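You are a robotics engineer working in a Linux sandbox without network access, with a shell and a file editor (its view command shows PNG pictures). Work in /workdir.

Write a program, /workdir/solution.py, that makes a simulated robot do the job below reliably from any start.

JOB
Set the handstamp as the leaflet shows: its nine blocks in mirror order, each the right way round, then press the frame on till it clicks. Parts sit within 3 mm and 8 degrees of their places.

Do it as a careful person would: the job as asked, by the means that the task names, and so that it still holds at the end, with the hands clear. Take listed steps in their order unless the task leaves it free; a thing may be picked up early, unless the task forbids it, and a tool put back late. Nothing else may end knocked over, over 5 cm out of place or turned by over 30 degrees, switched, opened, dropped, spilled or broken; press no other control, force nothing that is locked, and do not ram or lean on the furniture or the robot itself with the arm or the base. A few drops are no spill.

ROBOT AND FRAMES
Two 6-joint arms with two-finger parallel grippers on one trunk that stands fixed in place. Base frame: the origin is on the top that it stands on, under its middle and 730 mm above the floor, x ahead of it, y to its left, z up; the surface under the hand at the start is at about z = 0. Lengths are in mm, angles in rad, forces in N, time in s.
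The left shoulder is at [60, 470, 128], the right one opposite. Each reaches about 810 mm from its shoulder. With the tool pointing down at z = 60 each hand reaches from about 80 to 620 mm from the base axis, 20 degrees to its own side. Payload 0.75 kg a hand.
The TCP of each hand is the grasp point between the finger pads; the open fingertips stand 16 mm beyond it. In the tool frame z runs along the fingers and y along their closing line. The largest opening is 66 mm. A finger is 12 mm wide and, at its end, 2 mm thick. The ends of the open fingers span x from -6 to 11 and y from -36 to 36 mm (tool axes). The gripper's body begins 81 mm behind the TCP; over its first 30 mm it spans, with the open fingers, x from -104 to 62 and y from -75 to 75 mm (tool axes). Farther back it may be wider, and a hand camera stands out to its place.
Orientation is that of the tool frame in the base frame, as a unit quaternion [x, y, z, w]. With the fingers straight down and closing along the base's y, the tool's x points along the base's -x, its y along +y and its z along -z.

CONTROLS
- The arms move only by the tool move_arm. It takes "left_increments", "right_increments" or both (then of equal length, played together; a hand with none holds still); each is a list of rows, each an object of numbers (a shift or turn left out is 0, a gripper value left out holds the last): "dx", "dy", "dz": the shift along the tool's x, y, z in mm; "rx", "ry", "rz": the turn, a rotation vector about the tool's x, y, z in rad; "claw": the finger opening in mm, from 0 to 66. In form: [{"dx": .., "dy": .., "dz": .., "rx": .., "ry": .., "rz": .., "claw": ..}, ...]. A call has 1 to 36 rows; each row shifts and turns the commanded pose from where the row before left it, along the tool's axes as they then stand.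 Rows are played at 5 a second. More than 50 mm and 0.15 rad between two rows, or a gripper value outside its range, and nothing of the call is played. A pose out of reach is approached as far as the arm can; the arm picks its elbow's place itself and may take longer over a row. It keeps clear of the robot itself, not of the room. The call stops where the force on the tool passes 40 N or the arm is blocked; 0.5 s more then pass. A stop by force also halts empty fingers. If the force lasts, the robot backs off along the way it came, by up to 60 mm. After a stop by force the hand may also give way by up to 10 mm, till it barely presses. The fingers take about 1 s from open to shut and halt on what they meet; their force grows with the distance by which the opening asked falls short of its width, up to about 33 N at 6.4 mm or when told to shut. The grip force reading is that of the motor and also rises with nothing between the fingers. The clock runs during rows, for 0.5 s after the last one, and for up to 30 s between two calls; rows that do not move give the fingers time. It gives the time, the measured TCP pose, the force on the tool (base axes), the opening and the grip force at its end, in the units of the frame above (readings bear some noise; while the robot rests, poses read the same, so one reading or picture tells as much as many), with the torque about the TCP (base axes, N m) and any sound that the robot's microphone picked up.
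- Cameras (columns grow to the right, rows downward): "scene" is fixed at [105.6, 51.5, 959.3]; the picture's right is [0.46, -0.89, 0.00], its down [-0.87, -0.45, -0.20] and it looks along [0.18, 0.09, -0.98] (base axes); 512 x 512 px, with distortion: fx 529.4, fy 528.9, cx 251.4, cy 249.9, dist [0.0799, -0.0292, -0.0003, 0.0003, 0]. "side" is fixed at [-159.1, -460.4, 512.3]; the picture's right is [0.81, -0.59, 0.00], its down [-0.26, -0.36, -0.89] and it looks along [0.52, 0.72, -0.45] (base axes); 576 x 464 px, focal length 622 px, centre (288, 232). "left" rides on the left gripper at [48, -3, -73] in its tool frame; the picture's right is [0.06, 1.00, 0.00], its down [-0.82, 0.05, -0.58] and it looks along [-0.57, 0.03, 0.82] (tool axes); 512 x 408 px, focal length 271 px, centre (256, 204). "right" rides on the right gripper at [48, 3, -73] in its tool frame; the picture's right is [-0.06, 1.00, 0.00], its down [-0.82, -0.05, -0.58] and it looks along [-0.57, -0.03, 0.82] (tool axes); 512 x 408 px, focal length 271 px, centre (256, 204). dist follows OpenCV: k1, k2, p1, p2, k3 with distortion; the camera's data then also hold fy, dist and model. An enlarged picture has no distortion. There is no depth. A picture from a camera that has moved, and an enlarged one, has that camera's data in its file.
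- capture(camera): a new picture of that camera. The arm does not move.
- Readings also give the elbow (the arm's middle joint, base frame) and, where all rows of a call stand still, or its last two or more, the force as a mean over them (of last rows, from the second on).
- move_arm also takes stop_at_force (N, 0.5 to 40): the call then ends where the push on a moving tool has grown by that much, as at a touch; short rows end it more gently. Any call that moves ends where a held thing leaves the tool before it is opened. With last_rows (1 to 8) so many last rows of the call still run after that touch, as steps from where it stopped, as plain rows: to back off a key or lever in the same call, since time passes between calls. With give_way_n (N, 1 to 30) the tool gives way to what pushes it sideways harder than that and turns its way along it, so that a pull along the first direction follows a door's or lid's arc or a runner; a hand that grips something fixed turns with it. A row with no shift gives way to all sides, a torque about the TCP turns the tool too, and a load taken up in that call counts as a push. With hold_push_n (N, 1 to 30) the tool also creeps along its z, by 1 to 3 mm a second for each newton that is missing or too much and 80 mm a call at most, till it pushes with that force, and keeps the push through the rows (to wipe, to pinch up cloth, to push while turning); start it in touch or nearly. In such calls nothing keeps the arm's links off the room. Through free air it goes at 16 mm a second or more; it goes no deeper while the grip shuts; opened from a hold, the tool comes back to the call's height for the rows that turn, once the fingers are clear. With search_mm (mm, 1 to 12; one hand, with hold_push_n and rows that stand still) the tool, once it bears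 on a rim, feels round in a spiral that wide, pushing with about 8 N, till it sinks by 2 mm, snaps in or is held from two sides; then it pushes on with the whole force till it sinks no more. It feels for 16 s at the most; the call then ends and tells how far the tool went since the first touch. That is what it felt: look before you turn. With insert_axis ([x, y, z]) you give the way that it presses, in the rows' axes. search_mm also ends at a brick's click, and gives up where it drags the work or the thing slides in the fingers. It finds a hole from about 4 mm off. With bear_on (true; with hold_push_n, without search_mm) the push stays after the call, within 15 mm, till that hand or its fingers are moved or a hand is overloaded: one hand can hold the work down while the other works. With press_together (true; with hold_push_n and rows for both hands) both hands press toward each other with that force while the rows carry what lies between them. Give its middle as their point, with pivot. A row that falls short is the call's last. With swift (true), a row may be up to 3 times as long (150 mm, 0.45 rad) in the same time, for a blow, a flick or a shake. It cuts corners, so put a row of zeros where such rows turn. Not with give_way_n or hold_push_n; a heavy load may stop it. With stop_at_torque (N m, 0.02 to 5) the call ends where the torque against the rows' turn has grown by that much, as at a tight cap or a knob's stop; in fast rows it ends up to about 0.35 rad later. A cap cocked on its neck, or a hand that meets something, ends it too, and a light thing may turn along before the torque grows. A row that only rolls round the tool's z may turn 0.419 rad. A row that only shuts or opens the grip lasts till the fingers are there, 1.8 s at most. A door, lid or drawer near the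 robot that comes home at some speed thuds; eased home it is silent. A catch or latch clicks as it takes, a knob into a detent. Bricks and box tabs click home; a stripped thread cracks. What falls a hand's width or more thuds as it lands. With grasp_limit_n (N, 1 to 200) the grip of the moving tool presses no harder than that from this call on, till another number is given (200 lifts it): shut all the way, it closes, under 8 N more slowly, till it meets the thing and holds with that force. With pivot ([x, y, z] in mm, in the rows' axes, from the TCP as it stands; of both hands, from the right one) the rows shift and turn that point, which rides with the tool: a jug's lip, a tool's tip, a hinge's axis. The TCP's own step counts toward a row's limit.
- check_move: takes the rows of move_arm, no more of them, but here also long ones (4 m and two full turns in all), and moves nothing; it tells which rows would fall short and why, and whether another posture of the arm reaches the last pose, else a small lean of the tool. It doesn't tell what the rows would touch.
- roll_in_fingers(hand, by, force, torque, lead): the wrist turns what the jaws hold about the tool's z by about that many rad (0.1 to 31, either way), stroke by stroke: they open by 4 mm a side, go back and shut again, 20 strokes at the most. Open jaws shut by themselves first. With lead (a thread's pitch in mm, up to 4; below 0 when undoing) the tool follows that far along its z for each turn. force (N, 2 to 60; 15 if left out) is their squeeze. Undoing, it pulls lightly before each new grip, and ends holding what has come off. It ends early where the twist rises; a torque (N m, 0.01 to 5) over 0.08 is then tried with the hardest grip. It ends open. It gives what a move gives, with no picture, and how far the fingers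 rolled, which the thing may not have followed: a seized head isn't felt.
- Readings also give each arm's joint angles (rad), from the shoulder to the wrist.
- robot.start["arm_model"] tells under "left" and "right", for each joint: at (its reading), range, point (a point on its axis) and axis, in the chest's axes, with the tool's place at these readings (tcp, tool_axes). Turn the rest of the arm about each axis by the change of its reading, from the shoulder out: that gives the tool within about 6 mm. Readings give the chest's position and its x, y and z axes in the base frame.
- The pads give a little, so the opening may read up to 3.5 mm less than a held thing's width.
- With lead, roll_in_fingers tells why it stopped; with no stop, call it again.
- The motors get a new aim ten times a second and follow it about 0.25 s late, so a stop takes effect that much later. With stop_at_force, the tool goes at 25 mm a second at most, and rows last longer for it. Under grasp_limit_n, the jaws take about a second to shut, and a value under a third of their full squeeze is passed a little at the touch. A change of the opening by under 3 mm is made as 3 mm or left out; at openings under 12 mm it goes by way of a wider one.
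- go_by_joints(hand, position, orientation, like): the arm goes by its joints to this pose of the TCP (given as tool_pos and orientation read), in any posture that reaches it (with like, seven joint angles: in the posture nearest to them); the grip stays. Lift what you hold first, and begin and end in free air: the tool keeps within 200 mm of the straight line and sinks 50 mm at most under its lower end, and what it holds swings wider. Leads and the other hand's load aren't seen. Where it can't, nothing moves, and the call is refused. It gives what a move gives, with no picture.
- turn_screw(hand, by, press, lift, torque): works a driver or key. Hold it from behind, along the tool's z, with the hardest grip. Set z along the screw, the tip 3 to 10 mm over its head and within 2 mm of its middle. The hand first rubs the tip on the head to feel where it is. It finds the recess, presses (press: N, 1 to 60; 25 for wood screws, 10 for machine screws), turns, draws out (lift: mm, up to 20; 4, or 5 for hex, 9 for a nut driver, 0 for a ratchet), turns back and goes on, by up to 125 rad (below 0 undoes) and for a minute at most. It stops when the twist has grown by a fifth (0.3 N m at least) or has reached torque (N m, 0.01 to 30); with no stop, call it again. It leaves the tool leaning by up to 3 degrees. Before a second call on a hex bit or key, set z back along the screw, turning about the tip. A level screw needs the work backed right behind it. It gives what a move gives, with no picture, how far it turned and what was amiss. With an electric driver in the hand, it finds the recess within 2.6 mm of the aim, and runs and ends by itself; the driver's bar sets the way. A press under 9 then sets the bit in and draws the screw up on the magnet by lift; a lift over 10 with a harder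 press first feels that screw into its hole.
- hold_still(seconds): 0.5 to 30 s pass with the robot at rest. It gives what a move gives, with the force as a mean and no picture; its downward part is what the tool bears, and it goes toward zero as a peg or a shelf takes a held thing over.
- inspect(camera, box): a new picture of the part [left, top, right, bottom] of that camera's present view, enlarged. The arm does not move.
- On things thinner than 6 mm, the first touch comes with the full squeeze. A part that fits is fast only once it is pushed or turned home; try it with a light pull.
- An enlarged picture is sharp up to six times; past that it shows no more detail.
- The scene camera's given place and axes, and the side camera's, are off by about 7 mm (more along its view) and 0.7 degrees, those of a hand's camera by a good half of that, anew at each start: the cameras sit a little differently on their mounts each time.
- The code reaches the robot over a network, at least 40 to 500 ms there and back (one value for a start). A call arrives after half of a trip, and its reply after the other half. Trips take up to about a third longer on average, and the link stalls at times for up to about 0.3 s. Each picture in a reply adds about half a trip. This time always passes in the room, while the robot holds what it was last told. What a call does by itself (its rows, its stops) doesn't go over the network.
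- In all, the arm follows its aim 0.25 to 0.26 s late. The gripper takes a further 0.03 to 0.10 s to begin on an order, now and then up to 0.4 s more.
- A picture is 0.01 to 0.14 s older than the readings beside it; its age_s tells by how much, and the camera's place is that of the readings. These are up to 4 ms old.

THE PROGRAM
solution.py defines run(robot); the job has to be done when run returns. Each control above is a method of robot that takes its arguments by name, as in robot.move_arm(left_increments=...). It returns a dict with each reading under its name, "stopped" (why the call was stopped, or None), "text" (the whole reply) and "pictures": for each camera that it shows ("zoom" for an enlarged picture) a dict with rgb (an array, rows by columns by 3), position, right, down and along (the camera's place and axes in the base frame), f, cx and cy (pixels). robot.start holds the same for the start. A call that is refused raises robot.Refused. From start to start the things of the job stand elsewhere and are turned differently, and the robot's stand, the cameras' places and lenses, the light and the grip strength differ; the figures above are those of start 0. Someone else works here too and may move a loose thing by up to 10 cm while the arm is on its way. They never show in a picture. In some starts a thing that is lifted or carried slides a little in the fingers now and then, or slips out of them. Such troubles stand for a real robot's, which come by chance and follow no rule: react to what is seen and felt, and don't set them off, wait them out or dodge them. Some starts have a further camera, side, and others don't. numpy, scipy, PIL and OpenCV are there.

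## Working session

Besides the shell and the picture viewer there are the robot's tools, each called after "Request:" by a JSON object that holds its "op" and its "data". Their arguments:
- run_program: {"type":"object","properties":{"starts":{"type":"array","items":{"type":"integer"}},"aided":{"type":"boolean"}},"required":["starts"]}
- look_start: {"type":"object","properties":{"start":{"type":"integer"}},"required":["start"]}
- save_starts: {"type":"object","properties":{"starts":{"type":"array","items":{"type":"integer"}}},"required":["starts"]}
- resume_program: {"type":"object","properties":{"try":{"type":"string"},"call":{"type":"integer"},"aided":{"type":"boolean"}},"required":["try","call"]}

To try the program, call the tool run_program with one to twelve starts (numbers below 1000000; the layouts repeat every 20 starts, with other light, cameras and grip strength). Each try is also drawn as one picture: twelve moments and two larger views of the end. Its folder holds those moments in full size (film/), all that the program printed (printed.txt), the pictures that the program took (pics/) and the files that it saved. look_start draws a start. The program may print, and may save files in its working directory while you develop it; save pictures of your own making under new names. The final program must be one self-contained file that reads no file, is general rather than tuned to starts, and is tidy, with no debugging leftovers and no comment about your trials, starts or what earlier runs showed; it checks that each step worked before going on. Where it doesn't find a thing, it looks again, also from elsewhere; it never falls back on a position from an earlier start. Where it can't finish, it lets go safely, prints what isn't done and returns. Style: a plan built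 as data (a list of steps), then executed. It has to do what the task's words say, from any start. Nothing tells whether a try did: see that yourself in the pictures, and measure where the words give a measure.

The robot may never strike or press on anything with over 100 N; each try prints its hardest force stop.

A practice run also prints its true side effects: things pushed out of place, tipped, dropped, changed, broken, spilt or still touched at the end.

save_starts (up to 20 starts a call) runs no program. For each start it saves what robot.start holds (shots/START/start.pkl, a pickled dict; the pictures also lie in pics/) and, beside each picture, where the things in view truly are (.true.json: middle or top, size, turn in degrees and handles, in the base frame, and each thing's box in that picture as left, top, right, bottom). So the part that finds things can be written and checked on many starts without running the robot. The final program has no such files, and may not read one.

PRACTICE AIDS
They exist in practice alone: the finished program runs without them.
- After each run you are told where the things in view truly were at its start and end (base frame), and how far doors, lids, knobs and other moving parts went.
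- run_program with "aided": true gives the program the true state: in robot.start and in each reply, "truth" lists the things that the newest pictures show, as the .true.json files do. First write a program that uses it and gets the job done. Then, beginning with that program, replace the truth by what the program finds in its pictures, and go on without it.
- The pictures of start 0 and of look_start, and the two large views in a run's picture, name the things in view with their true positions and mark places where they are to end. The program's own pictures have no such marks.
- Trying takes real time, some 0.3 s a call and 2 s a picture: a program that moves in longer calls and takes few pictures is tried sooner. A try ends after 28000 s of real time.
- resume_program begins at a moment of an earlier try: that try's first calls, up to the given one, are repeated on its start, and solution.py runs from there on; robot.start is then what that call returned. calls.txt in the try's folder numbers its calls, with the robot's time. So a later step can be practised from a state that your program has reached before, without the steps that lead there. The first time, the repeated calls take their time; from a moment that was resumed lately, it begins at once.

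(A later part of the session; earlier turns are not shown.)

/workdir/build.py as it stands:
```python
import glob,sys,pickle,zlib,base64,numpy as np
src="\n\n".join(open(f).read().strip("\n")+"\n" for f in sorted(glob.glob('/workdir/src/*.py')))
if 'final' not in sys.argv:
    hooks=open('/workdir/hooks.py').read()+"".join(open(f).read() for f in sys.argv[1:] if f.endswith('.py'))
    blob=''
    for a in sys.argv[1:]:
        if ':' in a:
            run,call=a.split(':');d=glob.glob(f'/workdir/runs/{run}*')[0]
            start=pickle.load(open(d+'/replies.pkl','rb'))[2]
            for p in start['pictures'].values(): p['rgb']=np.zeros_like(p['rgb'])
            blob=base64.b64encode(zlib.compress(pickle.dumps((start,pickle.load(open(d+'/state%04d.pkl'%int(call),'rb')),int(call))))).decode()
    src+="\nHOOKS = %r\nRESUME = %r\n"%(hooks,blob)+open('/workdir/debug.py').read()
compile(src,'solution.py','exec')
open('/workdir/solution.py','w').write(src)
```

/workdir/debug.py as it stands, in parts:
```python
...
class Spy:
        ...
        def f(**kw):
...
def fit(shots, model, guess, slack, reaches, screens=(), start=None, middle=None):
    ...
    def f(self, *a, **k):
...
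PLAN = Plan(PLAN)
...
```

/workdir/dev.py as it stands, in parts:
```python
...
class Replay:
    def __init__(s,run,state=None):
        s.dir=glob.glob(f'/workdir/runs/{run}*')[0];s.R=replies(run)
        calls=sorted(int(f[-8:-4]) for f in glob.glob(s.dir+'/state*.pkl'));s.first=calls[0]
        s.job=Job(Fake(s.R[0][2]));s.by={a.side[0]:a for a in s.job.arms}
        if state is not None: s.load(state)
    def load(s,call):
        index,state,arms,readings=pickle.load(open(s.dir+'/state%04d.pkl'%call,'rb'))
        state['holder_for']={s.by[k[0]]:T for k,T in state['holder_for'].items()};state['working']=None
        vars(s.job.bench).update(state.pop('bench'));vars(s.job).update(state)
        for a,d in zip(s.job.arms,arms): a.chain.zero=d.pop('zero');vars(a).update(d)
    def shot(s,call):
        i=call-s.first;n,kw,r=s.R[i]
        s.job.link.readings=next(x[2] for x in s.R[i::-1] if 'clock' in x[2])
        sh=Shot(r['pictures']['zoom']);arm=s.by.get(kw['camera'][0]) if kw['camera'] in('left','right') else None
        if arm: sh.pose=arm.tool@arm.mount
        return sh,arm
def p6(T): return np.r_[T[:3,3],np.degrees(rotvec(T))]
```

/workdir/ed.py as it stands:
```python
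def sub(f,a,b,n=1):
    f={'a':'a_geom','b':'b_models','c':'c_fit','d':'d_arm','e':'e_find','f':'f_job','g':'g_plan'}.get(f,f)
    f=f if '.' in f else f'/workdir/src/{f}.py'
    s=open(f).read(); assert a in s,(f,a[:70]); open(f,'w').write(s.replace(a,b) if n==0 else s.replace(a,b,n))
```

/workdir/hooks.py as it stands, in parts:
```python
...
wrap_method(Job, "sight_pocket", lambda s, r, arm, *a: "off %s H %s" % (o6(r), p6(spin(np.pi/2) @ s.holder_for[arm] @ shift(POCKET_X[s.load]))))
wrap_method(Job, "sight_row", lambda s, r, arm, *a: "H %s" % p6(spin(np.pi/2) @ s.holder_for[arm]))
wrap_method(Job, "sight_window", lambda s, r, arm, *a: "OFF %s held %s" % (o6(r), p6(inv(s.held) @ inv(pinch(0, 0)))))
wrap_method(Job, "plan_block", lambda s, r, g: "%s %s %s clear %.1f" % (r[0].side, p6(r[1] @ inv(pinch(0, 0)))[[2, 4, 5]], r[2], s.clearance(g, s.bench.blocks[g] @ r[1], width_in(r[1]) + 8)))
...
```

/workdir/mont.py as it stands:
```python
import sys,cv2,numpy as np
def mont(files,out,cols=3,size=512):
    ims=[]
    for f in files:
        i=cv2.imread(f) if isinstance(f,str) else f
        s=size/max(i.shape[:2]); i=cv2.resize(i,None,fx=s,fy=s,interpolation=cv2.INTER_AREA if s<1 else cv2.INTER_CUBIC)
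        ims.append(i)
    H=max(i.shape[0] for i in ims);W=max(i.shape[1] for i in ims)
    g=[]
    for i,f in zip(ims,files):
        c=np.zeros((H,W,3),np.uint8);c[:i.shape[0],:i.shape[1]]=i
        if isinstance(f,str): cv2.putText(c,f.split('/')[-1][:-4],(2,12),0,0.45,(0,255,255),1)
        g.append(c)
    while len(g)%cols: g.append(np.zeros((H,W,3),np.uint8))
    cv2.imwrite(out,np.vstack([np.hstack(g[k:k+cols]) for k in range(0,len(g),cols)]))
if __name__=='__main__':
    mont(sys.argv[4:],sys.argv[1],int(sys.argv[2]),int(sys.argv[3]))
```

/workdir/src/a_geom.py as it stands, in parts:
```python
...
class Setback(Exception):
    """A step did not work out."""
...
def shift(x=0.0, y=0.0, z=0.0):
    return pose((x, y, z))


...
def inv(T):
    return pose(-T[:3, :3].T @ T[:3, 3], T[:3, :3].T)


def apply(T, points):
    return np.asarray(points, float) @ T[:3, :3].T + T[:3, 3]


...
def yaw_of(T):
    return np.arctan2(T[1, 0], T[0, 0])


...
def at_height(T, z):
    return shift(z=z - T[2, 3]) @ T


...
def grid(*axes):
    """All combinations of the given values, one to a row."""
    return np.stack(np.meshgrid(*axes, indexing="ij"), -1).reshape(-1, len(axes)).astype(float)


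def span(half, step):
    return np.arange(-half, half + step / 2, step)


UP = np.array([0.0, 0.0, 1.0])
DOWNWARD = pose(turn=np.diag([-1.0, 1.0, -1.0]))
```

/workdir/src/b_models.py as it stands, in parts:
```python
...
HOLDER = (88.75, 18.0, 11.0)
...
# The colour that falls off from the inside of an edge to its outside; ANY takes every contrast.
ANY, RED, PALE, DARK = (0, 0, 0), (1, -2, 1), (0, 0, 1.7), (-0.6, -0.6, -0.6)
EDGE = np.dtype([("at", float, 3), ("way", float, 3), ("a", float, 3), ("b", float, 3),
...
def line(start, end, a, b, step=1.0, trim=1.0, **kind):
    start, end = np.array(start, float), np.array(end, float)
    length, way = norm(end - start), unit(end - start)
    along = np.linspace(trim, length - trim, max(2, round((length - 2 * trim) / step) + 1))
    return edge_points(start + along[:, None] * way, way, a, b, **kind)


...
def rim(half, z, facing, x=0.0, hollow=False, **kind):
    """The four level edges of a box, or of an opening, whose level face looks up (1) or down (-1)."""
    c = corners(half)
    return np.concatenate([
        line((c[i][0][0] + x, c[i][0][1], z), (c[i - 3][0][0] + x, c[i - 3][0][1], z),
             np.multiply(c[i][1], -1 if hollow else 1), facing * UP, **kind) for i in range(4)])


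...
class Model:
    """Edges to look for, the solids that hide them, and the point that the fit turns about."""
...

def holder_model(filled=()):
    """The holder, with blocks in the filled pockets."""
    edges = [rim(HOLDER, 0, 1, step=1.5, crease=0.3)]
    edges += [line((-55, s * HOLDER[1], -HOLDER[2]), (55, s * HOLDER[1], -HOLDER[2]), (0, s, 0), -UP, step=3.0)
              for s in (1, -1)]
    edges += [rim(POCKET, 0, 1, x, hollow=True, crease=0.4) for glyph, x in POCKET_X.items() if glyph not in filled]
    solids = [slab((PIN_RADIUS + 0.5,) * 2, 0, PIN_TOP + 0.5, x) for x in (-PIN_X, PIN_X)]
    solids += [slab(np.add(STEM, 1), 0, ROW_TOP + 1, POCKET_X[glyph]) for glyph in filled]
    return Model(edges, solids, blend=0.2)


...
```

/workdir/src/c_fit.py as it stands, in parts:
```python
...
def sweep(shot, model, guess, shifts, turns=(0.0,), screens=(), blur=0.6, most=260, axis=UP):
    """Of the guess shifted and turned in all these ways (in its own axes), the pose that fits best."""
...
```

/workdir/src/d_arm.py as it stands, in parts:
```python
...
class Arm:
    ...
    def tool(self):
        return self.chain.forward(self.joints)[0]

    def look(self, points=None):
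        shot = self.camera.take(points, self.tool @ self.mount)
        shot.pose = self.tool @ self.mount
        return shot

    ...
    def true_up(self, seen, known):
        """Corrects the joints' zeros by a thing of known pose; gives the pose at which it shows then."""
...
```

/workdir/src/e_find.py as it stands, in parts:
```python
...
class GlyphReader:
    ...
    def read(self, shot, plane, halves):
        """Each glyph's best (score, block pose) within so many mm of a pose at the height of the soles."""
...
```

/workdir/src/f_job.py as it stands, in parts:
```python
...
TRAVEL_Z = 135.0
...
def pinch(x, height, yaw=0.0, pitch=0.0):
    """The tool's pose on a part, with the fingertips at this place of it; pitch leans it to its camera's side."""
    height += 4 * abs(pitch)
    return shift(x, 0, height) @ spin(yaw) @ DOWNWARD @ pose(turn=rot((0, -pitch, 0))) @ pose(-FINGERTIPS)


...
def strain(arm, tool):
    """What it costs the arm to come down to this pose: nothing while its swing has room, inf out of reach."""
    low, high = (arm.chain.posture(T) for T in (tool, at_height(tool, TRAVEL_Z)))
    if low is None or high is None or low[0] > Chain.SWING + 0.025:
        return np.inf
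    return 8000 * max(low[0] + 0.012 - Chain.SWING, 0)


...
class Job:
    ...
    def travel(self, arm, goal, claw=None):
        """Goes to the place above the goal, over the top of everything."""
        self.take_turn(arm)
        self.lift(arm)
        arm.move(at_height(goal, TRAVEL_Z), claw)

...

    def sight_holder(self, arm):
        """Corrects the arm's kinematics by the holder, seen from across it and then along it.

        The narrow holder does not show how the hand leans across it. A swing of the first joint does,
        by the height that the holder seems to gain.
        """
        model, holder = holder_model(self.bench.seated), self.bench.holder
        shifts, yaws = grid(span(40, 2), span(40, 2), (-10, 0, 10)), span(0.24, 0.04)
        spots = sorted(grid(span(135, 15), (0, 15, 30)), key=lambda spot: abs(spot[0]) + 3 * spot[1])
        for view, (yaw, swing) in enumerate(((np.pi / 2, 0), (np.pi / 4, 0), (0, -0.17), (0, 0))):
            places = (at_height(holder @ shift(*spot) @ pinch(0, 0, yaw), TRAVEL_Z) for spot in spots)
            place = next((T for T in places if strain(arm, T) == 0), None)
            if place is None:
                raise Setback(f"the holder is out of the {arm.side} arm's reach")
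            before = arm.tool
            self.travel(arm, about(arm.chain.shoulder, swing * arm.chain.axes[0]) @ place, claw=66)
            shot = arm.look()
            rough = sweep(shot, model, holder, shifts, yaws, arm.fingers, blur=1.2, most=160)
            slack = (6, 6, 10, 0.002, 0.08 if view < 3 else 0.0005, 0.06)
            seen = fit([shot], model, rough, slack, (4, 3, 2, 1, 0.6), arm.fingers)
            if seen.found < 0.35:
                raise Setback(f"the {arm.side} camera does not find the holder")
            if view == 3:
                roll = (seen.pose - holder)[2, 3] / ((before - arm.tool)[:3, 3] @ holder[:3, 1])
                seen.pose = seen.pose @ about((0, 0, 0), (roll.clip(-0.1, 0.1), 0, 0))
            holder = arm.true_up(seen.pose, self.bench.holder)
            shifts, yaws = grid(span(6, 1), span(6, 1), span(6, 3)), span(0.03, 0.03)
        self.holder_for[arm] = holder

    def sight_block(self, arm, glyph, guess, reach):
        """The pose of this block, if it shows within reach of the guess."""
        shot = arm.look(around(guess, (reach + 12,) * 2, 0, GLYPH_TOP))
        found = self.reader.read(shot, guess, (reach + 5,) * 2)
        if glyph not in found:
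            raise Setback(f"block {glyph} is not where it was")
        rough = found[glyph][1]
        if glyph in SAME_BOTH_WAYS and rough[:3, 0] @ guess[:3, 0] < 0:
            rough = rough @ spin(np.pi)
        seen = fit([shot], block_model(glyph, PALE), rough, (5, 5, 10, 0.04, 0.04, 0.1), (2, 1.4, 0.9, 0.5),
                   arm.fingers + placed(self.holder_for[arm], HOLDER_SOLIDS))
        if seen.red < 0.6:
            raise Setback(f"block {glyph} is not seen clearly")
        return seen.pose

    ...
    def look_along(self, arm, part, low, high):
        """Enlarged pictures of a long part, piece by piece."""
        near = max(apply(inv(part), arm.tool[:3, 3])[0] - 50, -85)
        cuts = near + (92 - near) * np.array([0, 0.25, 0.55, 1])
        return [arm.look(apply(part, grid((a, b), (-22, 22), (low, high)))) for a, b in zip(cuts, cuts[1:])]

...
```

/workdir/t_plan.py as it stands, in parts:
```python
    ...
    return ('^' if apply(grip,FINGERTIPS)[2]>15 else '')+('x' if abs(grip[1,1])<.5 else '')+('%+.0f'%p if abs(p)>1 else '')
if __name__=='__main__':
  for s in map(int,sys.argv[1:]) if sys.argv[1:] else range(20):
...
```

```bash
cd /workdir; sed -i '/joints allow a turn/d' runs/019*/log.txt; python3 st.py 019 | grep -E "\(.*\) c[0-9]|frame" | cut -c1-250; awk '/> lay_frame/{f=1} f' runs/019_start6/log.txt | grep -E "OFF|sink|gauge|TRUTH" | head -70 | sed 's/ght_window r//; s/t_window//; s/ight_row//' | cut -c1-170
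```

```text
  c150  pick r I      a1 h2 s3 b0.93 p1.00-1.00 (-0.1 13.3 p15 1.00) c179 M [171. -74. 65. -90. 7.]
  c181  pick r N      a1 h4 s4 b0.95 p0.99-1.00 (-0.6 12.7 p15 1.00) (-0.5 15.2 p15 1.00) c192 M [170. -74. 64. -90. 0.] | c195 right hand out of reach, approached as far as the arm can row 22 (row  | c197 sight_pocket block N has moved in the finger
  c393  pick l 3      a1 h2 s3 b0.98 p0.87-0.95 (-0.5 16.6 p0 0.99) (-0.5 19.0 p-0 0.99) c408 sight_pocket block 3 has moved in the fingers t_pocket:0.82/0.82/69
  c510  lay_frame     a0 h0 s0   
  c514  pick l frame  a1 h9 s3 b0.79  (2.6 3.2 p-22 1.00) c584 M [170. -75. 64. -90. 4.] | c588 M [170. -74. 64. -90. 0.]
  c593  press_frame   a2 h0 s9   c614 N [170. -45. 64. 89. 0.] | c614 T [170. -30. 64. -90. 0.] | c614 7 [170. 8. 64. -90. 0.] | c615 8 [170. 53. 64. -90. 0.] | c616 2 [170. 23. 64. -90. 0.] | c618 M [170. -76. 64. -90. 0.] | c618 heard snap
  c40   pick l M      a2 h20 s17 b0.92 p0.50-0.73 (0.5 13.9 p-23 0.87) (0.5 14.0 p-24 0.83) c152 seat_block the part does not go into its place | relay
  c519  lay_frame     a0 h0 s0   
  c524  pick r frame  a1 h19 s22 b0.84  (-0.6 2.4 p-0 0.99) c578 M [ 270. -126. 64. -90. 3.] | c586 M [ 270. -125. 64. -90. 0.] | c610 8 [271. 5. 64. 90. 7.] | c614 8 [271. 4. 64. 90. 0.] | c624 M [ 270. -125. 64. -90. 3.] | c624 4 [271. -56. 64. -90
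  c736  press_frame   a2 h0 s9   c760 2 [271. -24. 64. -90. 0.] | c760 heard snap
 832.2 c532   sink 18.1 [ 397.55 -119.59   26.27] F [0.8, 0.6, 2.0] 
 836.4 c537   gauge r held [-0.59  0.05  2.44 -0.09 -0.08  0.07] gauge:0.99/0.00/657
 842.6 c542   si 6 OFF [-0.05 -0.75 57.11 -0.3   0.33  0.19] held [-0.43  0.07  2.39  0.07 -0.3   0.09] 
 847.4 c547   si 3 OFF [ 1.67  0.59 35.47 -0.26 -0.12  0.06] held [-0.86  0.06  2.39  0.14 -0.22  0.09] 
 852.1 c552   si 0 OFF [ 0.08  1.13 21.49  0.12  0.08 -0.16] held [-0.74  0.05  2.35  0.13 -0.2   0.09] 
 856.7 c557   si 0 OFF [-0.14  0.26 20.1   0.06  0.3  -0.55] held [-0.73  0.06  2.39  0.17 -0.17  0.09] 
 861.2 c562   si 0 OFF [-0.74  0.32 21.44  0.04 -0.37  0.79] held [-0.73  0.06  2.38  0.18 -0.17  0.08] 
 865.6 c567   si 0 OFF [-0.36 -1.11 20.93 -0.13  0.05  0.5 ] held [-0.76  0.06  2.42  0.22 -0.15  0.09] 
 870.2 c572   si 0 OFF [ 0.51 -0.47 20.87 -0.11 -0.1  -0.21] held [-0.73  0.06  2.41  0.22 -0.15  0.08] 
 874.6 c577   si 0 OFF [ 0.06 -0.23 21.28  0.04  0.21 -0.08] held [-0.74  0.06  2.42  0.23 -0.15  0.08] 
 877.5 c578 TRUTH M [ 270. -126.   64.  -90.    3.]
 877.5 c578   sink 10.7 [261.1  -60.78  87.22] F [-0.7, -2.2, 4.3] 
 877.5 c581   si 0 OFF [-3.75  0.44  9.96  0.19 -3.31 -0.15] held [3.09 0.06 2.28 0.18 3.33 0.14] 
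 880.2 c582   sink 8.0 [261.39 -60.6   84.92] F [0.1, -1.5, 16.3] 
 880.2 c585   si 0 OFF [-5.4   0.52  7.34  0.28 -5.03  0.1 ] held [4.93 0.04 2.41 0.18 5.27 0.14] 
 882.9 c586 TRUTH M [ 270. -125.   64.  -90.    0.]
 886.7 c591   si 0 OFF [ 1.94 -0.54 18.46 -0.07 -0.79 -0.13] held [4.16 0.05 2.22 0.12 5.3  0.14] 
 891.2 c596   si 0 OFF [ 1.54  0.98 19.81  0.08  0.14 -0.1 ] held [4.07 0.04 2.17 0.03 5.27 0.13] 
 895.6 c601   si 0 OFF [ 1.4  -0.44 20.57  0.07 -0.26  0.07] held [3.94 0.05 2.21 0.01 5.29 0.13] 
 898.3 c602   sink 10.0 [261.45 -66.73  91.06] F [0.1, -0.1, 4.5] 
 898.3 c605   si 0 OFF [ 4.59  0.38 13.75  0.36  1.41 -0.04] held [-0.77  0.04  2.19 -0.03  4.25  0.06] 
 900.5 c606   sink 3.1 [261.34 -66.77  88.75] F [0.8, 1.3, 9.5] 
 900.5 c609   si 0 OFF [ 4.84  0.2  11.5   0.21  3.45 -0.17] held [-1.02  0.05  2.12  0.    2.44  0.06] 
 903.1 c610 TRUTH 8 [271.   5.  64.  90.   7.]
 903.1 c610   sink 9.5 [261.97 -64.66  88.2 ] F [-0.9, -1.3, 21.0] 
 903.1 c613   si 0 OFF [ 2.61  0.77 11.7   0.82  3.61 -0.08] held [-1.14  0.06  1.95 -0.    3.48  0.07] 
 905.8 c614 TRUTH 8 [271.   4.  64.  90.   0.]
 909.5 c619   si 0 OFF [-0.28 -0.51 19.3  -0.1  -0.36 -0.03] held [-1.01  0.05  1.98  0.01  3.56  0.08] 
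 912.2 c620   sink 8.7 [261.51 -60.69  89.53] F [0.5, 1.1, 4.7] 
 912.2 c623   si 0 OFF [-3.1   0.19 12.52  0.62 -1.54  0.1 ] held [1.8  0.05 1.9  0.01 5.   0.13] 
 915.1 c624 TRUTH M [ 270. -125.   64.  -90.    3.]
 915.1 c624 TRUTH 4 [271. -56.  64. -90.   0.]
 915.1 c624   sink 10.5 [261.89 -60.37  84.2 ] F [-1.3, -4.9, 18.2] 
 915.1 c627   si 0 OFF [-7.89  0.22  7.39  0.85 -4.61  0.07] held [ 7.08  0.05  1.87 -0.02  8.55  0.2 ] 
 917.7 c628 TRUTH M [ 270. -124.   64.  -90.    0.]
 921.5 c633   si 0 OFF [ 0.18 -0.04 19.36  0.05 -0.58 -0.02] held [ 8.27  0.04  1.8  -0.06  8.82  0.19] 
 924.2 c634 TRUTH 8 [271.   5.  64.  90.   3.]
 924.2 c634   sink 8.8 [263.13 -69.03  91.34] F [0.6, 1.0, 4.7] 
 924.2 c637   si 0 OFF [-1.29  0.79 14.85  0.32  1.4   0.  ] held [ 7.61  0.03  1.74 -0.14  7.3   0.08] 
 926.5 c638   sink 4.2 [263.22 -68.64  88.83] F [-0.5, -0.1, 6.9] 
 926.5 c641   si 0 OFF [ 0.09  0.89 12.79  0.32  3.42 -0.21] held [ 5.72  0.04  1.67 -0.17  5.63  0.05] 
 929.3 c642 TRUTH M [ 271. -124.   65.  -90.    4.]
 929.3 c642 TRUTH I [ 271. -109.   65.  -90.    3.]
 929.3 c642 TRUTH N [271. -94.  65.  90.   3.]
 929.3 c642 TRUTH T [271. -78.  65. -90.   2.]
 929.3 c642 TRUTH 4 [271. -55.  65. -90.   2.]
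 929.3 c642 TRUTH 7 [271. -40.  64. -90.   2.]
 929.3 c642 TRUTH 8 [271.   5.  64.  90.   0.]
 929.3 c642   sink 10.8 [263.63 -67.63  88.09] F [-1.4, -4.4, 23.1] 
 929.3 c645   si 0 OFF [-1.    0.76 12.18  1.06  4.1  -0.6 ] held [ 5.59  0.03  1.49 -0.28  5.92  0.07] 
 932.0 c646 TRUTH M [ 270. -124.   64.  -90.    0.]
 932.0 c646 TRUTH I [ 270. -109.   64.  -90.    0.]
 932.0 c646 TRUTH N [271. -94.  64.  90.   0.]
 932.0 c646 TRUTH T [270. -78.  64. -90.   0.]
 932.0 c646 TRUTH 4 [270. -55.  64. -90.   0.]
 932.0 c646 TRUTH 7 [271. -40.  64. -90.   0.]
 935.8 c651   si 0 OFF [ 1.4   0.99 19.99 -0.15 -0.05  0.75] held [ 5.28  0.04  1.5  -0.25  5.95  0.07] 
 940.3 c656   si 0 OFF [ 2.15  0.53 20.58 -0.02 -0.25 -0.12] held [ 4.14  0.04  1.52 -0.17  6.    0.08] 
 944.8 c661   si 0 OFF [-0.43 -0.81 21.3  -0.11  0.22  0.16] held [ 3.95  0.04  1.53 -0.13  5.98  0.09] 
 947.6 c662 TRUTH 8 [271.   6.  64.  90.   2.]
 947.6 c662   sink 10.7 [262.3  -64.43  89.98] F [-0.4, 1.5, 5.8] 
 947.6 c665   si 0 OFF [ 3.57  0.17 14.14  0.44  2.48  0.4 ] held [-1.04  0.04  1.5  -0.1   4.54 -0.01] 
 949.9 c666   sink 3.5 [262.41 -64.41  87.88] F [-0.1, 0.4, 11.3] 
 949.9 c669   si 0 OFF [ 3.55  0.31 12.04  0.51  4.05  0.33] held [-1.17  0.04  1.46 -0.09  2.92 -0.03] 
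 952.9 c670 TRUTH 8 [271.   6.  64.  90.   8.]
 952.9 c670   sink 10.0 [262.31 -62.74  84.43] F [-0.2, -0.3, 19.4] 
 952.9 c673   si 0 OFF [ 1.64  0.05  8.99  0.68  6.08 -0.04] held [-1.21  0.05  1.22 -0.07  1.69  0.04] 
 955.5 c674 TRUTH 8 [271.   4.  64.  90.   0.]
 959.3 c679   si 0 OFF [-2.69 -0.38 20.02 -0.04  0.19  0.12] held [-1.    0.03  1.24 -0.14  1.76  0.06] 
 963.9 c684   si 0 OFF [-0.74  0.1  18.45  0.01 -0.15 -0.14] held [-0.98  0.04  1.22 -0.18  1.76  0.05] 
```

```bash
cd /workdir; cat > t_hold.py <<'E'
from dev import *
import time
GREY=(-1.5,0,1.5)
def outline_model():
    e=[rim(HOLDER,0,1,step=1.5,cue=GREY)]+[line((-55,s*HOLDER[1],-HOLDER[2]),(55,s*HOLDER[1],-HOLDER[2]),(0,s,0),-UP,step=3.0,cue=GREY) for s in(1,-1)]
    return Model(e)
def cases():
    for run,state in (('017',21),('019_start4',21),('019_start6',21),('014',20),('012_start9',None),('013',None)):
        try:
            rp=Replay(run,None)
            sts=sorted(int(f[-8:-4]) for f in glob.glob(rp.dir+'/state*.pkl'))
            if state is None: state=next(s for s in sts if 15<s<30)
            index,st,arms,readings=pickle.load(open(rp.dir+'/state%04d.pkl'%state,'rb'))
        except Exception as e: print(run,repr(e));continue
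        for a,d in zip(rp.job.arms,arms): a.mount=d['mount']
        H=st['bench']['holder']
        for i,(n,kw,r) in enumerate(rp.R[:95]):
            if n=='inspect' and kw['camera']!='scene' and kw['box'][2]-kw['box'][0]>=512:
                sh,arm=rp.shot(i+rp.first);yield run,i,sh,arm,H
if __name__=='__main__':
  ims=[]
  for run,i,sh,arm,H in cases():
    yaw=np.degrees(yaw_of(inv(H)@arm.tool@DOWNWARD))
    if yaw<30: continue
    m=holder_model();o=outline_model();t0=time.time()
    r=sweep(sh,m,H,grid(span(40,2),span(40,2),(-10,0,10)),span(.24,.04),arm.fingers,blur=1.2,most=160)
    A=fit([sh],m,r,(6,6,10,.002,.08,.06),(4,3,2,1,.6),arm.fingers);t1=time.time()
    r=sweep(sh,o,H,grid(span(40,2),span(40,2),(-10,0,10)),span(.24,.04),arm.fingers,blur=1.5,most=160)
    B=fit([sh],o,r,(6,6,10,.002,.08,.06),(8,6,4,2,1),arm.fingers)
    C=fit([sh],m,B.pose,(6,6,10,.002,.08,.06),(2,1,.6),arm.fingers)
    print(run,i,arm.side[0],'%3.0f'%yaw,*['%.2f %s'%(F.found,p6(inv(H)@F.pose)[[0,1,2,4,5]].round(1)) for F in(A,B,C)],flush=True)
E
python3 t_hold.py
```

```text
017 23 r  90 0.71 [-0.3 12.1 -4.3 -2.2  3. ] 0.74 [ 1.  14.4 -5.7 -0.1  4.1] 0.36 [ 1.8 13.6 -5.9  0.8  4.8]
017 25 r  48 0.68 [ 0.2 11.8 -3.9 -2.   3.1] 0.97 [-2.  12.  -3.2 -3.1  2.8] 0.48 [-1.8 11.5 -3.1 -2.9  2.9]
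017 31 l  90 0.60 [-5.5  8.   0.3  1.1 -0. ] 0.75 [-6.1  9.2 -0.5  0.5 -0.5] 0.60 [-5.5  8.1  0.3  1.1 -0.1]
017 33 l  45 0.60 [-5.6  7.8  0.6  1.5  0.3] 0.97 [-5.4  8.8 -0.7  0.7  0.1] 0.60 [-5.6  7.8  0.6  1.5  0.3]
019_start4 23 r  90 0.33 [ 2.1 13.3 -9.9  2.6  4.4] 0.85 [ 0.3 13.3 -6.3 -1.8  3.1] 0.40 [ 0.1 12.2 -5.3 -2.2  2.9]
019_start4 41 r  90 0.35 [ 0.3 13.  -8.  -0.6  3.9] 0.84 [ 0.2 13.4 -6.3 -2.3  2.8] 0.41 [ 0.3 12.2 -5.3 -2.3  2.7]
019_start4 59 r  90 0.31 [ 0.4 13.4 -8.3 -0.5  3.8] 0.84 [-0.  13.5 -6.3 -2.6  2.7] 0.43 [ 0.3 12.6 -5.4 -2.3  2.8]
019_start4 77 r  90 0.49 [ 0.3 12.2 -7.3 -0.7  3.2] 0.86 [-0.1 13.5 -6.4 -2.4  2.8] 0.41 [ 0.1 12.4 -5.4 -2.2  2.8]
019_start4 79 r  48 0.64 [ 0.1 11.3 -4.1 -2.1  3.1] 0.99 [-1.6 11.6 -3.6 -2.9  2.9] 0.50 [-1.7 11.  -2.9 -2.7  3. ]
019_start4 87 l  90 0.61 [-6.6  7.  -0.4  1.5  0. ] 0.88 [-7.  10.7 -6.5  2.5  0.5] 0.32 [-6.8 11.1 -8.1  3.4  1. ]
019_start4 89 l  45 0.55 [-6.5  7.5 -0.8  2.9  0.7] 0.98 [-6.1  8.6 -2.6  1.6  0.2] 0.54 [-6.5  7.6 -0.9  2.9  0.7]
019_start6 23 r  90 0.74 [6.2 5.4 2.2 1.6 2.1] 0.77 [ 4.1  6.3  1.2 -0.9  0.9] 0.75 [6.2 5.6 1.8 1.2 2. ]
019_start6 25 r  47 0.82 [6.9 5.  3.  1.1 2.1] 0.99 [8.7 6.  1.2 1.4 2.1] 0.49 [ 8.4  6.  -0.1  0.3  1.7]
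019_start6 33 l  90 0.66 [10.5  6.2  2.  -0.4  1.5] 0.76 [11.3  6.3  2.4  0.5  1.9] 0.66 [10.5  6.2  2.  -0.4  1.5]
019_start6 35 l  47 0.55 [10.9  6.6  1.3  0.4  2.1] 0.97 [ 9.9  7.1  0.7 -2.5  1.1] 0.46 [10.2  6.9 -0.  -1.8  1.4]Traceback (most recent call last):
  File "/workdir/t_hold.py", line 22, in <module>
    for run,i,sh,arm,H in cases():
                          ~~~~~^^
  File "/workdir/t_hold.py", line 16, in cases
    H=st['bench']['holder']
      ~~^^^^^^^^^
KeyError: 'bench'
```

```bash
cd /workdir; cat > e1.py <<'E'
from ed import sub
sub('b','''ANY, RED, PALE, DARK = (0, 0, 0), (1, -2, 1), (0, 0, 1.7), (-0.6, -0.6, -0.6)''','''ANY, RED, PALE, DARK, GREY = (0, 0, 0), (1, -2, 1), (0, 0, 1.7), (-0.6, -0.6, -0.6), (-1.5, 0, 1.5)''')
sub('b','''def holder_model(filled=()):
    """The holder, with blocks in the filled pockets."""
    edges = [rim(HOLDER, 0, 1, step=1.5, crease=0.3)]
    edges += [line((-55, s * HOLDER[1], -HOLDER[2]), (55, s * HOLDER[1], -HOLDER[2]), (0, s, 0), -UP, step=3.0)
              for s in (1, -1)]
''','''def holder_outline(cue):
    return [rim(HOLDER, 0, 1, step=1.5, cue=cue, crease=0.3)] + [
        line((-55, s * HOLDER[1], -HOLDER[2]), (55, s * HOLDER[1], -HOLDER[2]), (0, s, 0), -UP, step=3.0, cue=cue)
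        for s in (1, -1)]


def holder_model(filled=()):
    """The holder, with blocks in the filled pockets."""
    edges = holder_outline(ANY)
''')
s=open('src/f_job.py').read()
a=s.index('    def sight_holder(');b=s.index('    def sight_block(')
s=s[:a]+'''    def sight_holder(self, arm):
        """Corrects the arm's kinematics by the holder, seen from across it, where both ends show, and along it."""
        model, outline, holder = holder_model(self.bench.seated), Model(holder_outline(GREY)), self.bench.holder
        spots = sorted(grid(span(135, 15), (0, 15, 30)), key=lambda spot: abs(spot[0]) + 3 * spot[1])
        for yaw, reach, lean in ((np.pi / 2, 40, 0.07), (0, 6, 0.02)):
            places = (at_height(holder @ shift(*spot) @ pinch(0, 0, yaw), TRAVEL_Z) for spot in spots)
            place = next((T for T in places if strain(arm, T) == 0), None)
            if place is None:
                raise Setback(f"the holder is out of the {arm.side} arm's reach")
            self.travel(arm, place, claw=66)
            shot, slack = arm.look(), (6, 6, 10, lean, lean, 0.06)
            rough = sweep(shot, outline, holder, grid(span(reach, 2), span(reach, 2), span(reach / 4, reach / 4)),
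                          span(reach / 160, 0.04), arm.fingers, blur=1.5, most=160)
            rough = fit([shot], outline, rough, (6, 6, 10, 0.002, lean, 0.06), (8, 6, 4, 2, 1), arm.fingers).pose
            shots = self.look_along(arm, rough, -10, 0)
            rough = fit(shots, outline, rough, slack, (4, 3, 2, 1), arm.fingers).pose
            seen = fit(shots, model, rough, slack, (2, 1.2, 0.7, 0.5), arm.fingers)
            if seen.found < 0.3:
                raise Setback(f"the {arm.side} camera does not find the holder")
            holder = arm.true_up(seen.pose, self.bench.holder)
        self.holder_for[arm] = holder

'''+s[b:]
a=s.index('        near = max(apply(inv(part)');b=s.index('        return [arm.look(apply(part, grid((a, b)')
s=s[:a]+'''        tool, cuts = inv(part) @ arm.tool, np.linspace(-92, 92, 4)
        if tool[0, 0] < -0.5:
            near = max(tool[0, 3] - 50, -85)
            cuts = near + (92 - near) * np.array([0, 0.25, 0.55, 1])
'''+s[b:]
open('src/f_job.py','w').write(s)
E
python3 e1.py; cat > cal.py <<'E'
del PLAN[3:]
E
python3 build.py cal.py
```

```text
(no output)
```

Request:
{"op": "run_program", "data": {"starts": [4,6,0,13,19,25], "aided": true}}

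```text
start 4: the program ran to its end; ended at 56 s after 43 calls; force stops 0; side effects: none; picture: runs/020_start4/film.png
truly, at the start (base frame, mm): letter m block middle [319.0, 187.0, 23.0], turned -174.0 degrees; letter i block middle [224.0, -130.0, 23.0], turned 134.0 degrees; letter n block middle [149.0, -149.0, 23.0], turned -159.0 degrees; letter t block middle [176.0, 189.0, 23.0], turned -123.0 degrees; figure four block middle [260.0, -202.0, 23.0], turned 62.0 degrees; figure seven block middle [150.0, 116.0, 23.0], turned -69.0 degrees; figure two block middle [267.0, 221.0, 23.0], turned 89.0 degrees; figure three block middle [210.0, 109.0, 23.0], turned -26.0 degrees; figure eight block middle [155.0, -215.0, 23.0], turned -87.0 degrees; retaining frame middle [302.0, 24.0, 15.0], turned -68.0 degrees; letter k block middle [220.0, -270.0, 23.0], turned -96.0 degrees; handstamp leaflet middle [514.0, -96.0, 133.0], turned -93.0 degrees; type board middle [230.0, -10.0, 27.0], turned -90.0 degrees; type holder middle [170.0, -10.0, 40.0], turned -90.0 degrees; figure six block middle [155.0, -270.0, 23.0], turned -83.0 degrees; letter a block middle [155.0, 250.0, 23.0], turned -76.0 degrees
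truly, at the end (base frame, mm): letter m block middle [319.0, 187.0, 23.0], turned -174.0 degrees; letter i block middle [224.0, -130.0, 23.0], turned 134.0 degrees; letter n block middle [149.0, -149.0, 23.0], turned -159.0 degrees; letter t block middle [176.0, 189.0, 23.0], turned -123.0 degrees; figure four block middle [260.0, -202.0, 23.0], turned 62.0 degrees; figure seven block middle [150.0, 116.0, 23.0], turned -69.0 degrees; figure two block middle [267.0, 221.0, 23.0], turned 89.0 degrees; figure three block middle [210.0, 109.0, 23.0], turned -26.0 degrees; figure eight block middle [155.0, -215.0, 23.0], turned -87.0 degrees; retaining frame middle [302.0, 24.0, 15.0], turned -68.0 degrees; type holder middle [170.0, -10.0, 40.0], turned -90.0 degrees; type board middle [230.0, -10.0, 27.0], turned -90.0 degrees; letter a block middle [155.0, 250.0, 23.0], turned -76.0 degrees; letter k block middle [220.0, -270.0, 23.0], turned -96.0 degrees; figure six block middle [155.0, -270.0, 23.0], turned -83.0 degrees; handstamp leaflet middle [514.0, -96.0, 133.0], turned -93.0 degrees
The stamp is set and its frame has clicked on.

start 6: the program ran to its end; ended at 53 s after 43 calls; force stops 0; side effects: none; picture: runs/020_start6/film.png
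truly, at the start (base frame, mm): letter m block middle [337.0, 156.0, 23.0], turned -9.0 degrees; letter i block middle [312.0, -143.0, 23.0], turned -13.0 degrees; letter n block middle [284.0, -182.0, 23.0], turned -140.0 degrees; letter t block middle [255.0, 145.0, 23.0], turned -99.0 degrees; figure four block middle [320.0, -265.0, 23.0], turned -79.0 degrees; figure seven block middle [275.0, 75.0, 23.0], turned 22.0 degrees; figure two block middle [322.0, 232.0, 23.0], turned -76.0 degrees; figure three block middle [320.0, 90.0, 23.0], turned -8.0 degrees; figure eight block middle [268.0, -269.0, 23.0], turned -120.0 degrees; retaining frame middle [407.0, -120.0, 15.0], turned 65.0 degrees; letter k block middle [320.0, -320.0, 23.0], turned -96.0 degrees; type holder middle [270.0, -60.0, 40.0], turned -90.0 degrees; figure six block middle [255.0, -320.0, 23.0], turned -83.0 degrees; type board middle [330.0, -60.0, 27.0], turned -90.0 degrees; letter a block middle [255.0, 200.0, 23.0], turned -76.0 degrees; handstamp leaflet middle [591.0, -19.0, 133.0], turned -93.0 degrees
truly, at the end (base frame, mm): letter m block middle [337.0, 156.0, 23.0], turned -9.0 degrees; letter i block middle [312.0, -143.0, 23.0], turned -13.0 degrees; letter n block middle [284.0, -182.0, 23.0], turned -140.0 degrees; letter t block middle [255.0, 145.0, 23.0], turned -99.0 degrees; figure four block middle [320.0, -265.0, 23.0], turned -79.0 degrees; figure seven block middle [275.0, 75.0, 23.0], turned 22.0 degrees; figure two block middle [322.0, 232.0, 23.0], turned -76.0 degrees; figure three block middle [320.0, 90.0, 23.0], turned -8.0 degrees; figure eight block middle [268.0, -269.0, 23.0], turned -120.0 degrees; retaining frame middle [407.0, -120.0, 15.0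], turned 65.0 degrees; type holder middle [270.0, -60.0, 40.0], turned -90.0 degrees; type board middle [330.0, -60.0, 27.0], turned -90.0 degrees; letter a block middle [255.0, 200.0, 23.0], turned -76.0 degrees; letter k block middle [320.0, -320.0, 23.0], turned -96.0 degrees; figure six block middle [255.0, -320.0, 23.0], turned -83.0 degrees; handstamp leaflet middle [591.0, -19.0, 133.0], turned -93.0 degrees
The stamp is set and its frame has clicked on.

start 0: the program ran to its end; ended at 57 s after 44 calls; force stops 0; side effects: none; picture: runs/020_start0/film.png
truly, at the start (base frame, mm): letter m block middle [384.0, 278.0, 23.0], turned 3.0 degrees; letter i block middle [321.0, -3.0, 23.0], turned -73.0 degrees; letter n block middle [274.0, -56.0, 23.0], turned -176.0 degrees; letter t block middle [255.0, 295.0, 23.0], turned -99.0 degrees; figure four block middle [320.0, -115.0, 23.0], turned -79.0 degrees; figure seven block middle [255.0, 240.0, 23.0], turned -84.0 degrees; figure two block middle [334.0, 323.0, 23.0], turned 41.0 degrees; figure three block middle [331.0, 243.0, 23.0], turned -54.0 degrees; figure eight block middle [255.0, -115.0, 23.0], turned -87.0 degrees; retaining frame middle [420.0, 35.0, 15.0], turned -114.0 degrees; letter k block middle [320.0, -170.0, 23.0], turned -96.0 degrees; figure six block middle [255.0, -170.0, 23.0], turned -83.0 degrees; type holder middle [270.0, 90.0, 40.0], turned -90.0 degrees; letter a block middle [255.0, 350.0, 23.0], turned -76.0 degrees; type board middle [330.0, 90.0, 27.0], turned -90.0 degrees; handstamp leaflet middle [614.0, 107.0, 133.0], turned -93.0 degrees
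truly, at the end (base frame, mm): letter m block middle [384.0, 278.0, 23.0], turned 3.0 degrees; letter i block middle [321.0, -3.0, 23.0], turned -73.0 degrees; letter n block middle [274.0, -56.0, 23.0], turned -176.0 degrees; letter t block middle [255.0, 295.0, 23.0], turned -99.0 degrees; figure four block middle [320.0, -115.0, 23.0], turned -79.0 degrees; figure seven block middle [255.0, 240.0, 23.0], turned -84.0 degrees; figure two block middle [334.0, 323.0, 23.0], turned 41.0 degrees; figure three block middle [331.0, 243.0, 23.0], turned -54.0 degrees; figure eight block middle [255.0, -115.0, 23.0], turned -87.0 degrees; retaining frame middle [420.0, 35.0, 15.0], turned -114.0 degrees; type holder middle [270.0, 90.0, 40.0], turned -90.0 degrees; type board middle [330.0, 90.0, 27.0], turned -90.0 degrees; figure six block middle [255.0, -170.0, 23.0], turned -83.0 degrees; letter k block middle [320.0, -170.0, 23.0], turned -96.0 degrees; letter a block middle [255.0, 350.0, 23.0], turned -76.0 degrees; handstamp leaflet middle [614.0, 107.0, 133.0], turned -93.0 degrees
The stamp is set and its frame has clicked on.

start 13: the program ran to its end; ended at 54 s after 46 calls; force stops 0; side effects: none; picture: runs/020_start13/film.png
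truly, at the start (base frame, mm): letter m block middle [428.0, 63.0, 23.0], turned 107.0 degrees; letter i block middle [364.0, -293.0, 23.0], turned -94.0 degrees; letter n block middle [277.0, -279.0, 23.0], turned -140.0 degrees; letter t block middle [287.0, 118.0, 23.0], turned -129.0 degrees; figure four block middle [320.0, -315.0, 23.0], turned -79.0 degrees; figure seven block middle [283.0, 17.0, 23.0], turned 31.0 degrees; figure two block middle [320.0, 150.0, 23.0], turned -80.0 degrees; figure three block middle [318.0, -53.0, 23.0], turned 84.0 degrees; figure eight block middle [255.0, -315.0, 23.0], turned -87.0 degrees; retaining frame middle [411.0, -79.0, 15.0], turned 97.0 degrees; type holder middle [270.0, -110.0, 40.0], turned -90.0 degrees; letter a block middle [255.0, 150.0, 23.0], turned -76.0 degrees; type board middle [330.0, -110.0, 27.0], turned -90.0 degrees; letter k block middle [320.0, -370.0, 23.0], turned -96.0 degrees; figure six block middle [255.0, -370.0, 23.0], turned -83.0 degrees; handstamp leaflet middle [626.0, -159.0, 133.0], turned -91.0 degrees
truly, at the end (base frame, mm): letter m block middle [428.0, 63.0, 23.0], turned 107.0 degrees; letter i block middle [364.0, -293.0, 23.0], turned -94.0 degrees; letter n block middle [277.0, -279.0, 23.0], turned -140.0 degrees; letter t block middle [287.0, 118.0, 23.0], turned -129.0 degrees; figure four block middle [320.0, -315.0, 23.0], turned -79.0 degrees; figure seven block middle [283.0, 17.0, 23.0], turned 31.0 degrees; figure two block middle [320.0, 150.0, 23.0], turned -80.0 degrees; figure three block middle [318.0, -53.0, 23.0], turned 84.0 degrees; figure eight block middle [255.0, -315.0, 23.0], turned -87.0 degrees; retaining frame middle [411.0, -79.0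, 15.0], turned 97.0 degrees; type holder middle [270.0, -110.0, 40.0], turned -90.0 degrees; type board middle [330.0, -110.0, 27.0], turned -90.0 degrees; letter a block middle [255.0, 150.0, 23.0], turned -76.0 degrees; letter k block middle [320.0, -370.0, 23.0], turned -96.0 degrees; figure six block middle [255.0, -370.0, 23.0], turned -83.0 degrees; handstamp leaflet middle [626.0, -159.0, 133.0], turned -91.0 degrees
The stamp is set and its frame has clicked on.

start 19: the program ran to its end; ended at 58 s after 43 calls; force stops 0; side effects: none; picture: runs/020_start19/film.png
truly, at the start (base frame, mm): letter m block middle [281.0, 163.0, 23.0], turned -162.0 degrees; letter i block middle [207.0, -132.0, 23.0], turned 106.0 degrees; letter n block middle [155.0, -160.0, 23.0], turned -102.0 degrees; letter t block middle [155.0, 195.0, 23.0], turned -99.0 degrees; figure four block middle [222.0, -191.0, 23.0], turned 20.0 degrees; figure seven block middle [155.0, 140.0, 23.0], turned -84.0 degrees; figure two block middle [240.0, 311.0, 23.0], turned -66.0 degrees; figure three block middle [220.0, 140.0, 23.0], turned -8.0 degrees; figure eight block middle [169.0, -212.0, 23.0], turned -113.0 degrees; retaining frame middle [260.0, -10.0, 15.0], turned -90.0 degrees; handstamp leaflet middle [516.0, 99.0, 133.0], turned -94.0 degrees; letter k block middle [220.0, -270.0, 23.0], turned -96.0 degrees; type board middle [230.0, -10.0, 27.0], turned -90.0 degrees; type holder middle [170.0, -10.0, 40.0], turned -90.0 degrees; letter a block middle [155.0, 250.0, 23.0], turned -76.0 degrees; figure six block middle [155.0, -270.0, 23.0], turned -83.0 degrees
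truly, at the end (base frame, mm): letter m block middle [281.0, 163.0, 23.0], turned -162.0 degrees; letter i block middle [207.0, -132.0, 23.0], turned 106.0 degrees; letter n block middle [155.0, -160.0, 23.0], turned -102.0 degrees; letter t block middle [155.0, 195.0, 23.0], turned -99.0 degrees; figure four block middle [222.0, -191.0, 23.0], turned 20.0 degrees; figure seven block middle [155.0, 140.0, 23.0], turned -84.0 degrees; figure two block middle [240.0, 311.0, 23.0], turned -66.0 degrees; figure three block middle [220.0, 140.0, 23.0], turned -8.0 degrees; figure eight block middle [169.0, -212.0, 23.0], turned -113.0 degrees; retaining frame middle [260.0, -10.0, 15.0], turned -90.0 degrees; type holder middle [170.0, -10.0, 40.0], turned -90.0 degrees; letter a block middle [155.0, 250.0, 23.0], turned -76.0 degrees; type board middle [230.0, -10.0, 27.0], turned -90.0 degrees; letter k block middle [220.0, -270.0, 23.0], turned -96.0 degrees; figure six block middle [155.0, -270.0, 23.0], turned -83.0 degrees; handstamp leaflet middle [516.0, 99.0, 133.0], turned -94.0 degrees
The stamp is set and its frame has clicked on.

start 25: the program ran to its end; ended at 56 s after 43 calls; force stops 0; side effects: none; picture: runs/020_start25/film.png
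truly, at the start (base frame, mm): letter m block middle [304.0, 256.0, 23.0], turned 26.0 degrees; letter i block middle [270.0, -110.0, 23.0], turned -178.0 degrees; letter n block middle [224.0, -129.0, 23.0], turned 125.0 degrees; letter t block middle [211.0, 258.0, 23.0], turned -32.0 degrees; figure four block middle [298.0, -168.0, 23.0], turned 55.0 degrees; figure seven block middle [221.0, 187.0, 23.0], turned -57.0 degrees; figure two block middle [294.0, 318.0, 23.0], turned -151.0 degrees; figure three block middle [278.0, 92.0, 23.0], turned 171.0 degrees; figure eight block middle [245.0, -183.0, 23.0], turned 31.0 degrees; retaining frame middle [328.0, -42.0, 15.0], turned 89.0 degrees; type holder middle [220.0, 40.0, 40.0], turned -90.0 degrees; type board middle [280.0, 40.0, 27.0], turned -90.0 degrees; letter a block middle [205.0, 300.0, 23.0], turned -76.0 degrees; letter k block middle [270.0, -220.0, 23.0], turned -96.0 degrees; figure six block middle [205.0, -220.0, 23.0], turned -83.0 degrees; handstamp leaflet middle [530.0, -32.0, 133.0], turned -88.0 degrees
truly, at the end (base frame, mm): letter m block middle [304.0, 256.0, 23.0], turned 26.0 degrees; letter i block middle [270.0, -110.0, 23.0], turned -178.0 degrees; letter n block middle [224.0, -129.0, 23.0], turned 125.0 degrees; letter t block middle [211.0, 258.0, 23.0], turned -32.0 degrees; figure four block middle [298.0, -168.0, 23.0], turned 55.0 degrees; figure seven block middle [221.0, 187.0, 23.0], turned -57.0 degrees; figure two block middle [294.0, 318.0, 23.0], turned -151.0 degrees; figure three block middle [278.0, 92.0, 23.0], turned 171.0 degrees; figure eight block middle [245.0, -183.0, 23.0], turned 31.0 degrees; retaining frame middle [328.0, -42.0, 15.0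], turned 89.0 degrees; type holder middle [220.0, 40.0, 40.0], turned -90.0 degrees; type board middle [280.0, 40.0, 27.0], turned -90.0 degrees; figure six block middle [205.0, -220.0, 23.0], turned -83.0 degrees; letter k block middle [270.0, -220.0, 23.0], turned -96.0 degrees; letter a block middle [205.0, 300.0, 23.0], turned -76.0 degrees; handstamp leaflet middle [530.0, -32.0, 133.0], turned -88.0 degrees
The stamp is set and its frame has clicked on.
```

```bash
cd /workdir; for f in runs/020*/log.txt; do echo $f; grep -E "true_up|SETBACK" $f | sed 's/t_holder://g; s/\/0.00//g; s/  */ /g' | cut -c1-170; done
```

```text
runs/020_start0/log.txt
 23.7 c26 true_up seen [-2. -1.09 -5.44 11.82 0.96 4.36] zero [ 10. 5. 2. -162. -84. -96.] 0.60/171 0.95/323 0.65/662
 31.1 c31 true_up seen [ 6.66 -41.64 0.08 -8.44 -0.84 -0.57] zero [ 11. 3. 2. -38. -31. -74.] 0.88/145 0.85/162 0.95/601
 48.9 c39 true_up seen [ 0.12 -8.23 3.69 -7.1 -1.38 4.09] zero [ -4. -3. -4. 106. 42. 43.] 0.75/240 0.89/314 0.90/887
 56.2 c44 true_up seen [-3.25 19. 0.76 0.55 -1.29 0.08] zero [ -8. -3. -6. 106. 23. 40.] 0.91/186 0.98/226 0.93/734
runs/020_start13/log.txt
 23.6 c29 true_up seen [-6.66 -9.53 2.72 -2.81 0.11 -1.81] zero [-0. -2. -4. 40. 25. 21.] 0.71/227 0.89/311 0.95/930
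 30.8 c34 true_up seen [-5.2 1.25 0.42 3.84 -1.24 0.05] zero [ 3. -3. -5. -20. 12. 37.] 0.92/191 0.98/226 0.93/771
 46.4 c41 true_up seen [-1.73 -3.38 -3.25 7.08 0.65 1.7 ] zero [ 7. 1. 0. -101. -35. 19.] 0.82/192 0.99/370 0.72/779
 53.7 c46 true_up seen [ -1.57 -31.14 1.55 -2.33 -1.15 -0.24] zero [ 11. 0. -0. -57. -35. 27.] 0.80/227 0.97/293 0.90/831
runs/020_start19/log.txt
 24.7 c26 true_up seen [17.52 -4.31 2.64 -3.79 -1.08 1.16] zero [ -3. -3. -2. 51. 38. -32.] 0.76/245 0.87/307 0.91/888
 32.1 c31 true_up seen [ 9.56 9.45 0.04 3.75 -1.22 0.11] zero [ -1. -4. -2. -10. 42. -24.] 0.95/189 0.98/223 0.72/557
 49.5 c38 true_up seen [ 12.79 -10.98 0.11 5.45 -2.02 3.83] zero [ 6. -1. -2. -68. -49. 84.] 0.65/183 0.91/312 0.66/694
 56.9 c43 true_up seen [ 2.59 -31.21 3.66 -7.09 -1.61 1.12] zero [ 6. 0. 1. 50. -46. 68.] 0.76/245 0.94/322 0.91/940
runs/020_start25/log.txt
 24.4 c26 true_up seen [-3.33 0.93 1.53 -1.26 -2.01 1.14] zero [ -0. -2. -2. 9. 37. -20.] 0.63/193 0.89/302 0.92/896
 31.6 c31 true_up seen [-11.55 5.83 -0.92 4.13 -1.08 -0.01] zero [ 3. -1. -2. -55. 30. -19.] 0.95/192 0.95/220 0.94/747
 48.0 c38 true_up seen [-14.26 -8.86 4.85 -5.09 -1.12 -1.03] zero [ -3. -5. -5. 78. 24. -33.] 0.80/258 0.90/318 0.91/898
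 55.3 c43 true_up seen [-15.26 10.13 0.24 1.07 -1.53 0.12] zero [ -6. -7. -4. 70. -1. -32.] 0.99/205 1.00/234 0.95/761
runs/020_start4/log.txt
 23.4 c26 true_up seen [ 0.44 11.36 -5.17 3.06 -2.02 2.98] zero [ 1. 5. 6. -54. 7. -42.] 0.52/161 0.90/317 0.94/917
 30.6 c31 true_up seen [-7.1 -1.37 -2.19 0.66 -2.09 0.44] zero [ 3. 7. 8. -71. 30. -45.] 0.95/203 1.00/249 0.89/608
 48.0 c38 true_up seen [-6.93 6.39 -0.63 0.44 1.45 -0.06] zero [ -1. -1. -1. -14. 21. 1.] 0.85/227 0.98/322 0.97/1003
 55.4 c43 true_up seen [ 1.1 4.54 0.03 1.64 -1.02 0.06] zero [ -1. 0. 1. -34. -2. 7.] 0.87/248 0.95/293 0.95/894
runs/020_start6/log.txt
 22.6 c26 true_up seen [ 6.41 4.77 2.86 -0.96 1.27 2.01] zero [ -2. -4. -4. 20. -3. -40.] 0.77/220 0.87/276 0.93/890
 29.8 c31 true_up seen [ 9.35 7.39 -1.27 3.29 -1.31 0.09] zero [ -1. -3. -2. -35. -10. -30.] 0.96/193 0.97/222 0.71/559
 45.6 c38 true_up seen [10.23 5.46 3.58 -2.48 -0.36 1.54] zero [-3. -4. -4. 37. 13. 30.] 0.81/223 0.88/269 0.91/841
 52.5 c43 true_up seen [10.99 13.5 -0.89 1.92 -1.57 0.19] zero [ -3. -2. -5. 18. -23. 29.] 0.98/222 0.99/249 0.93/795
```

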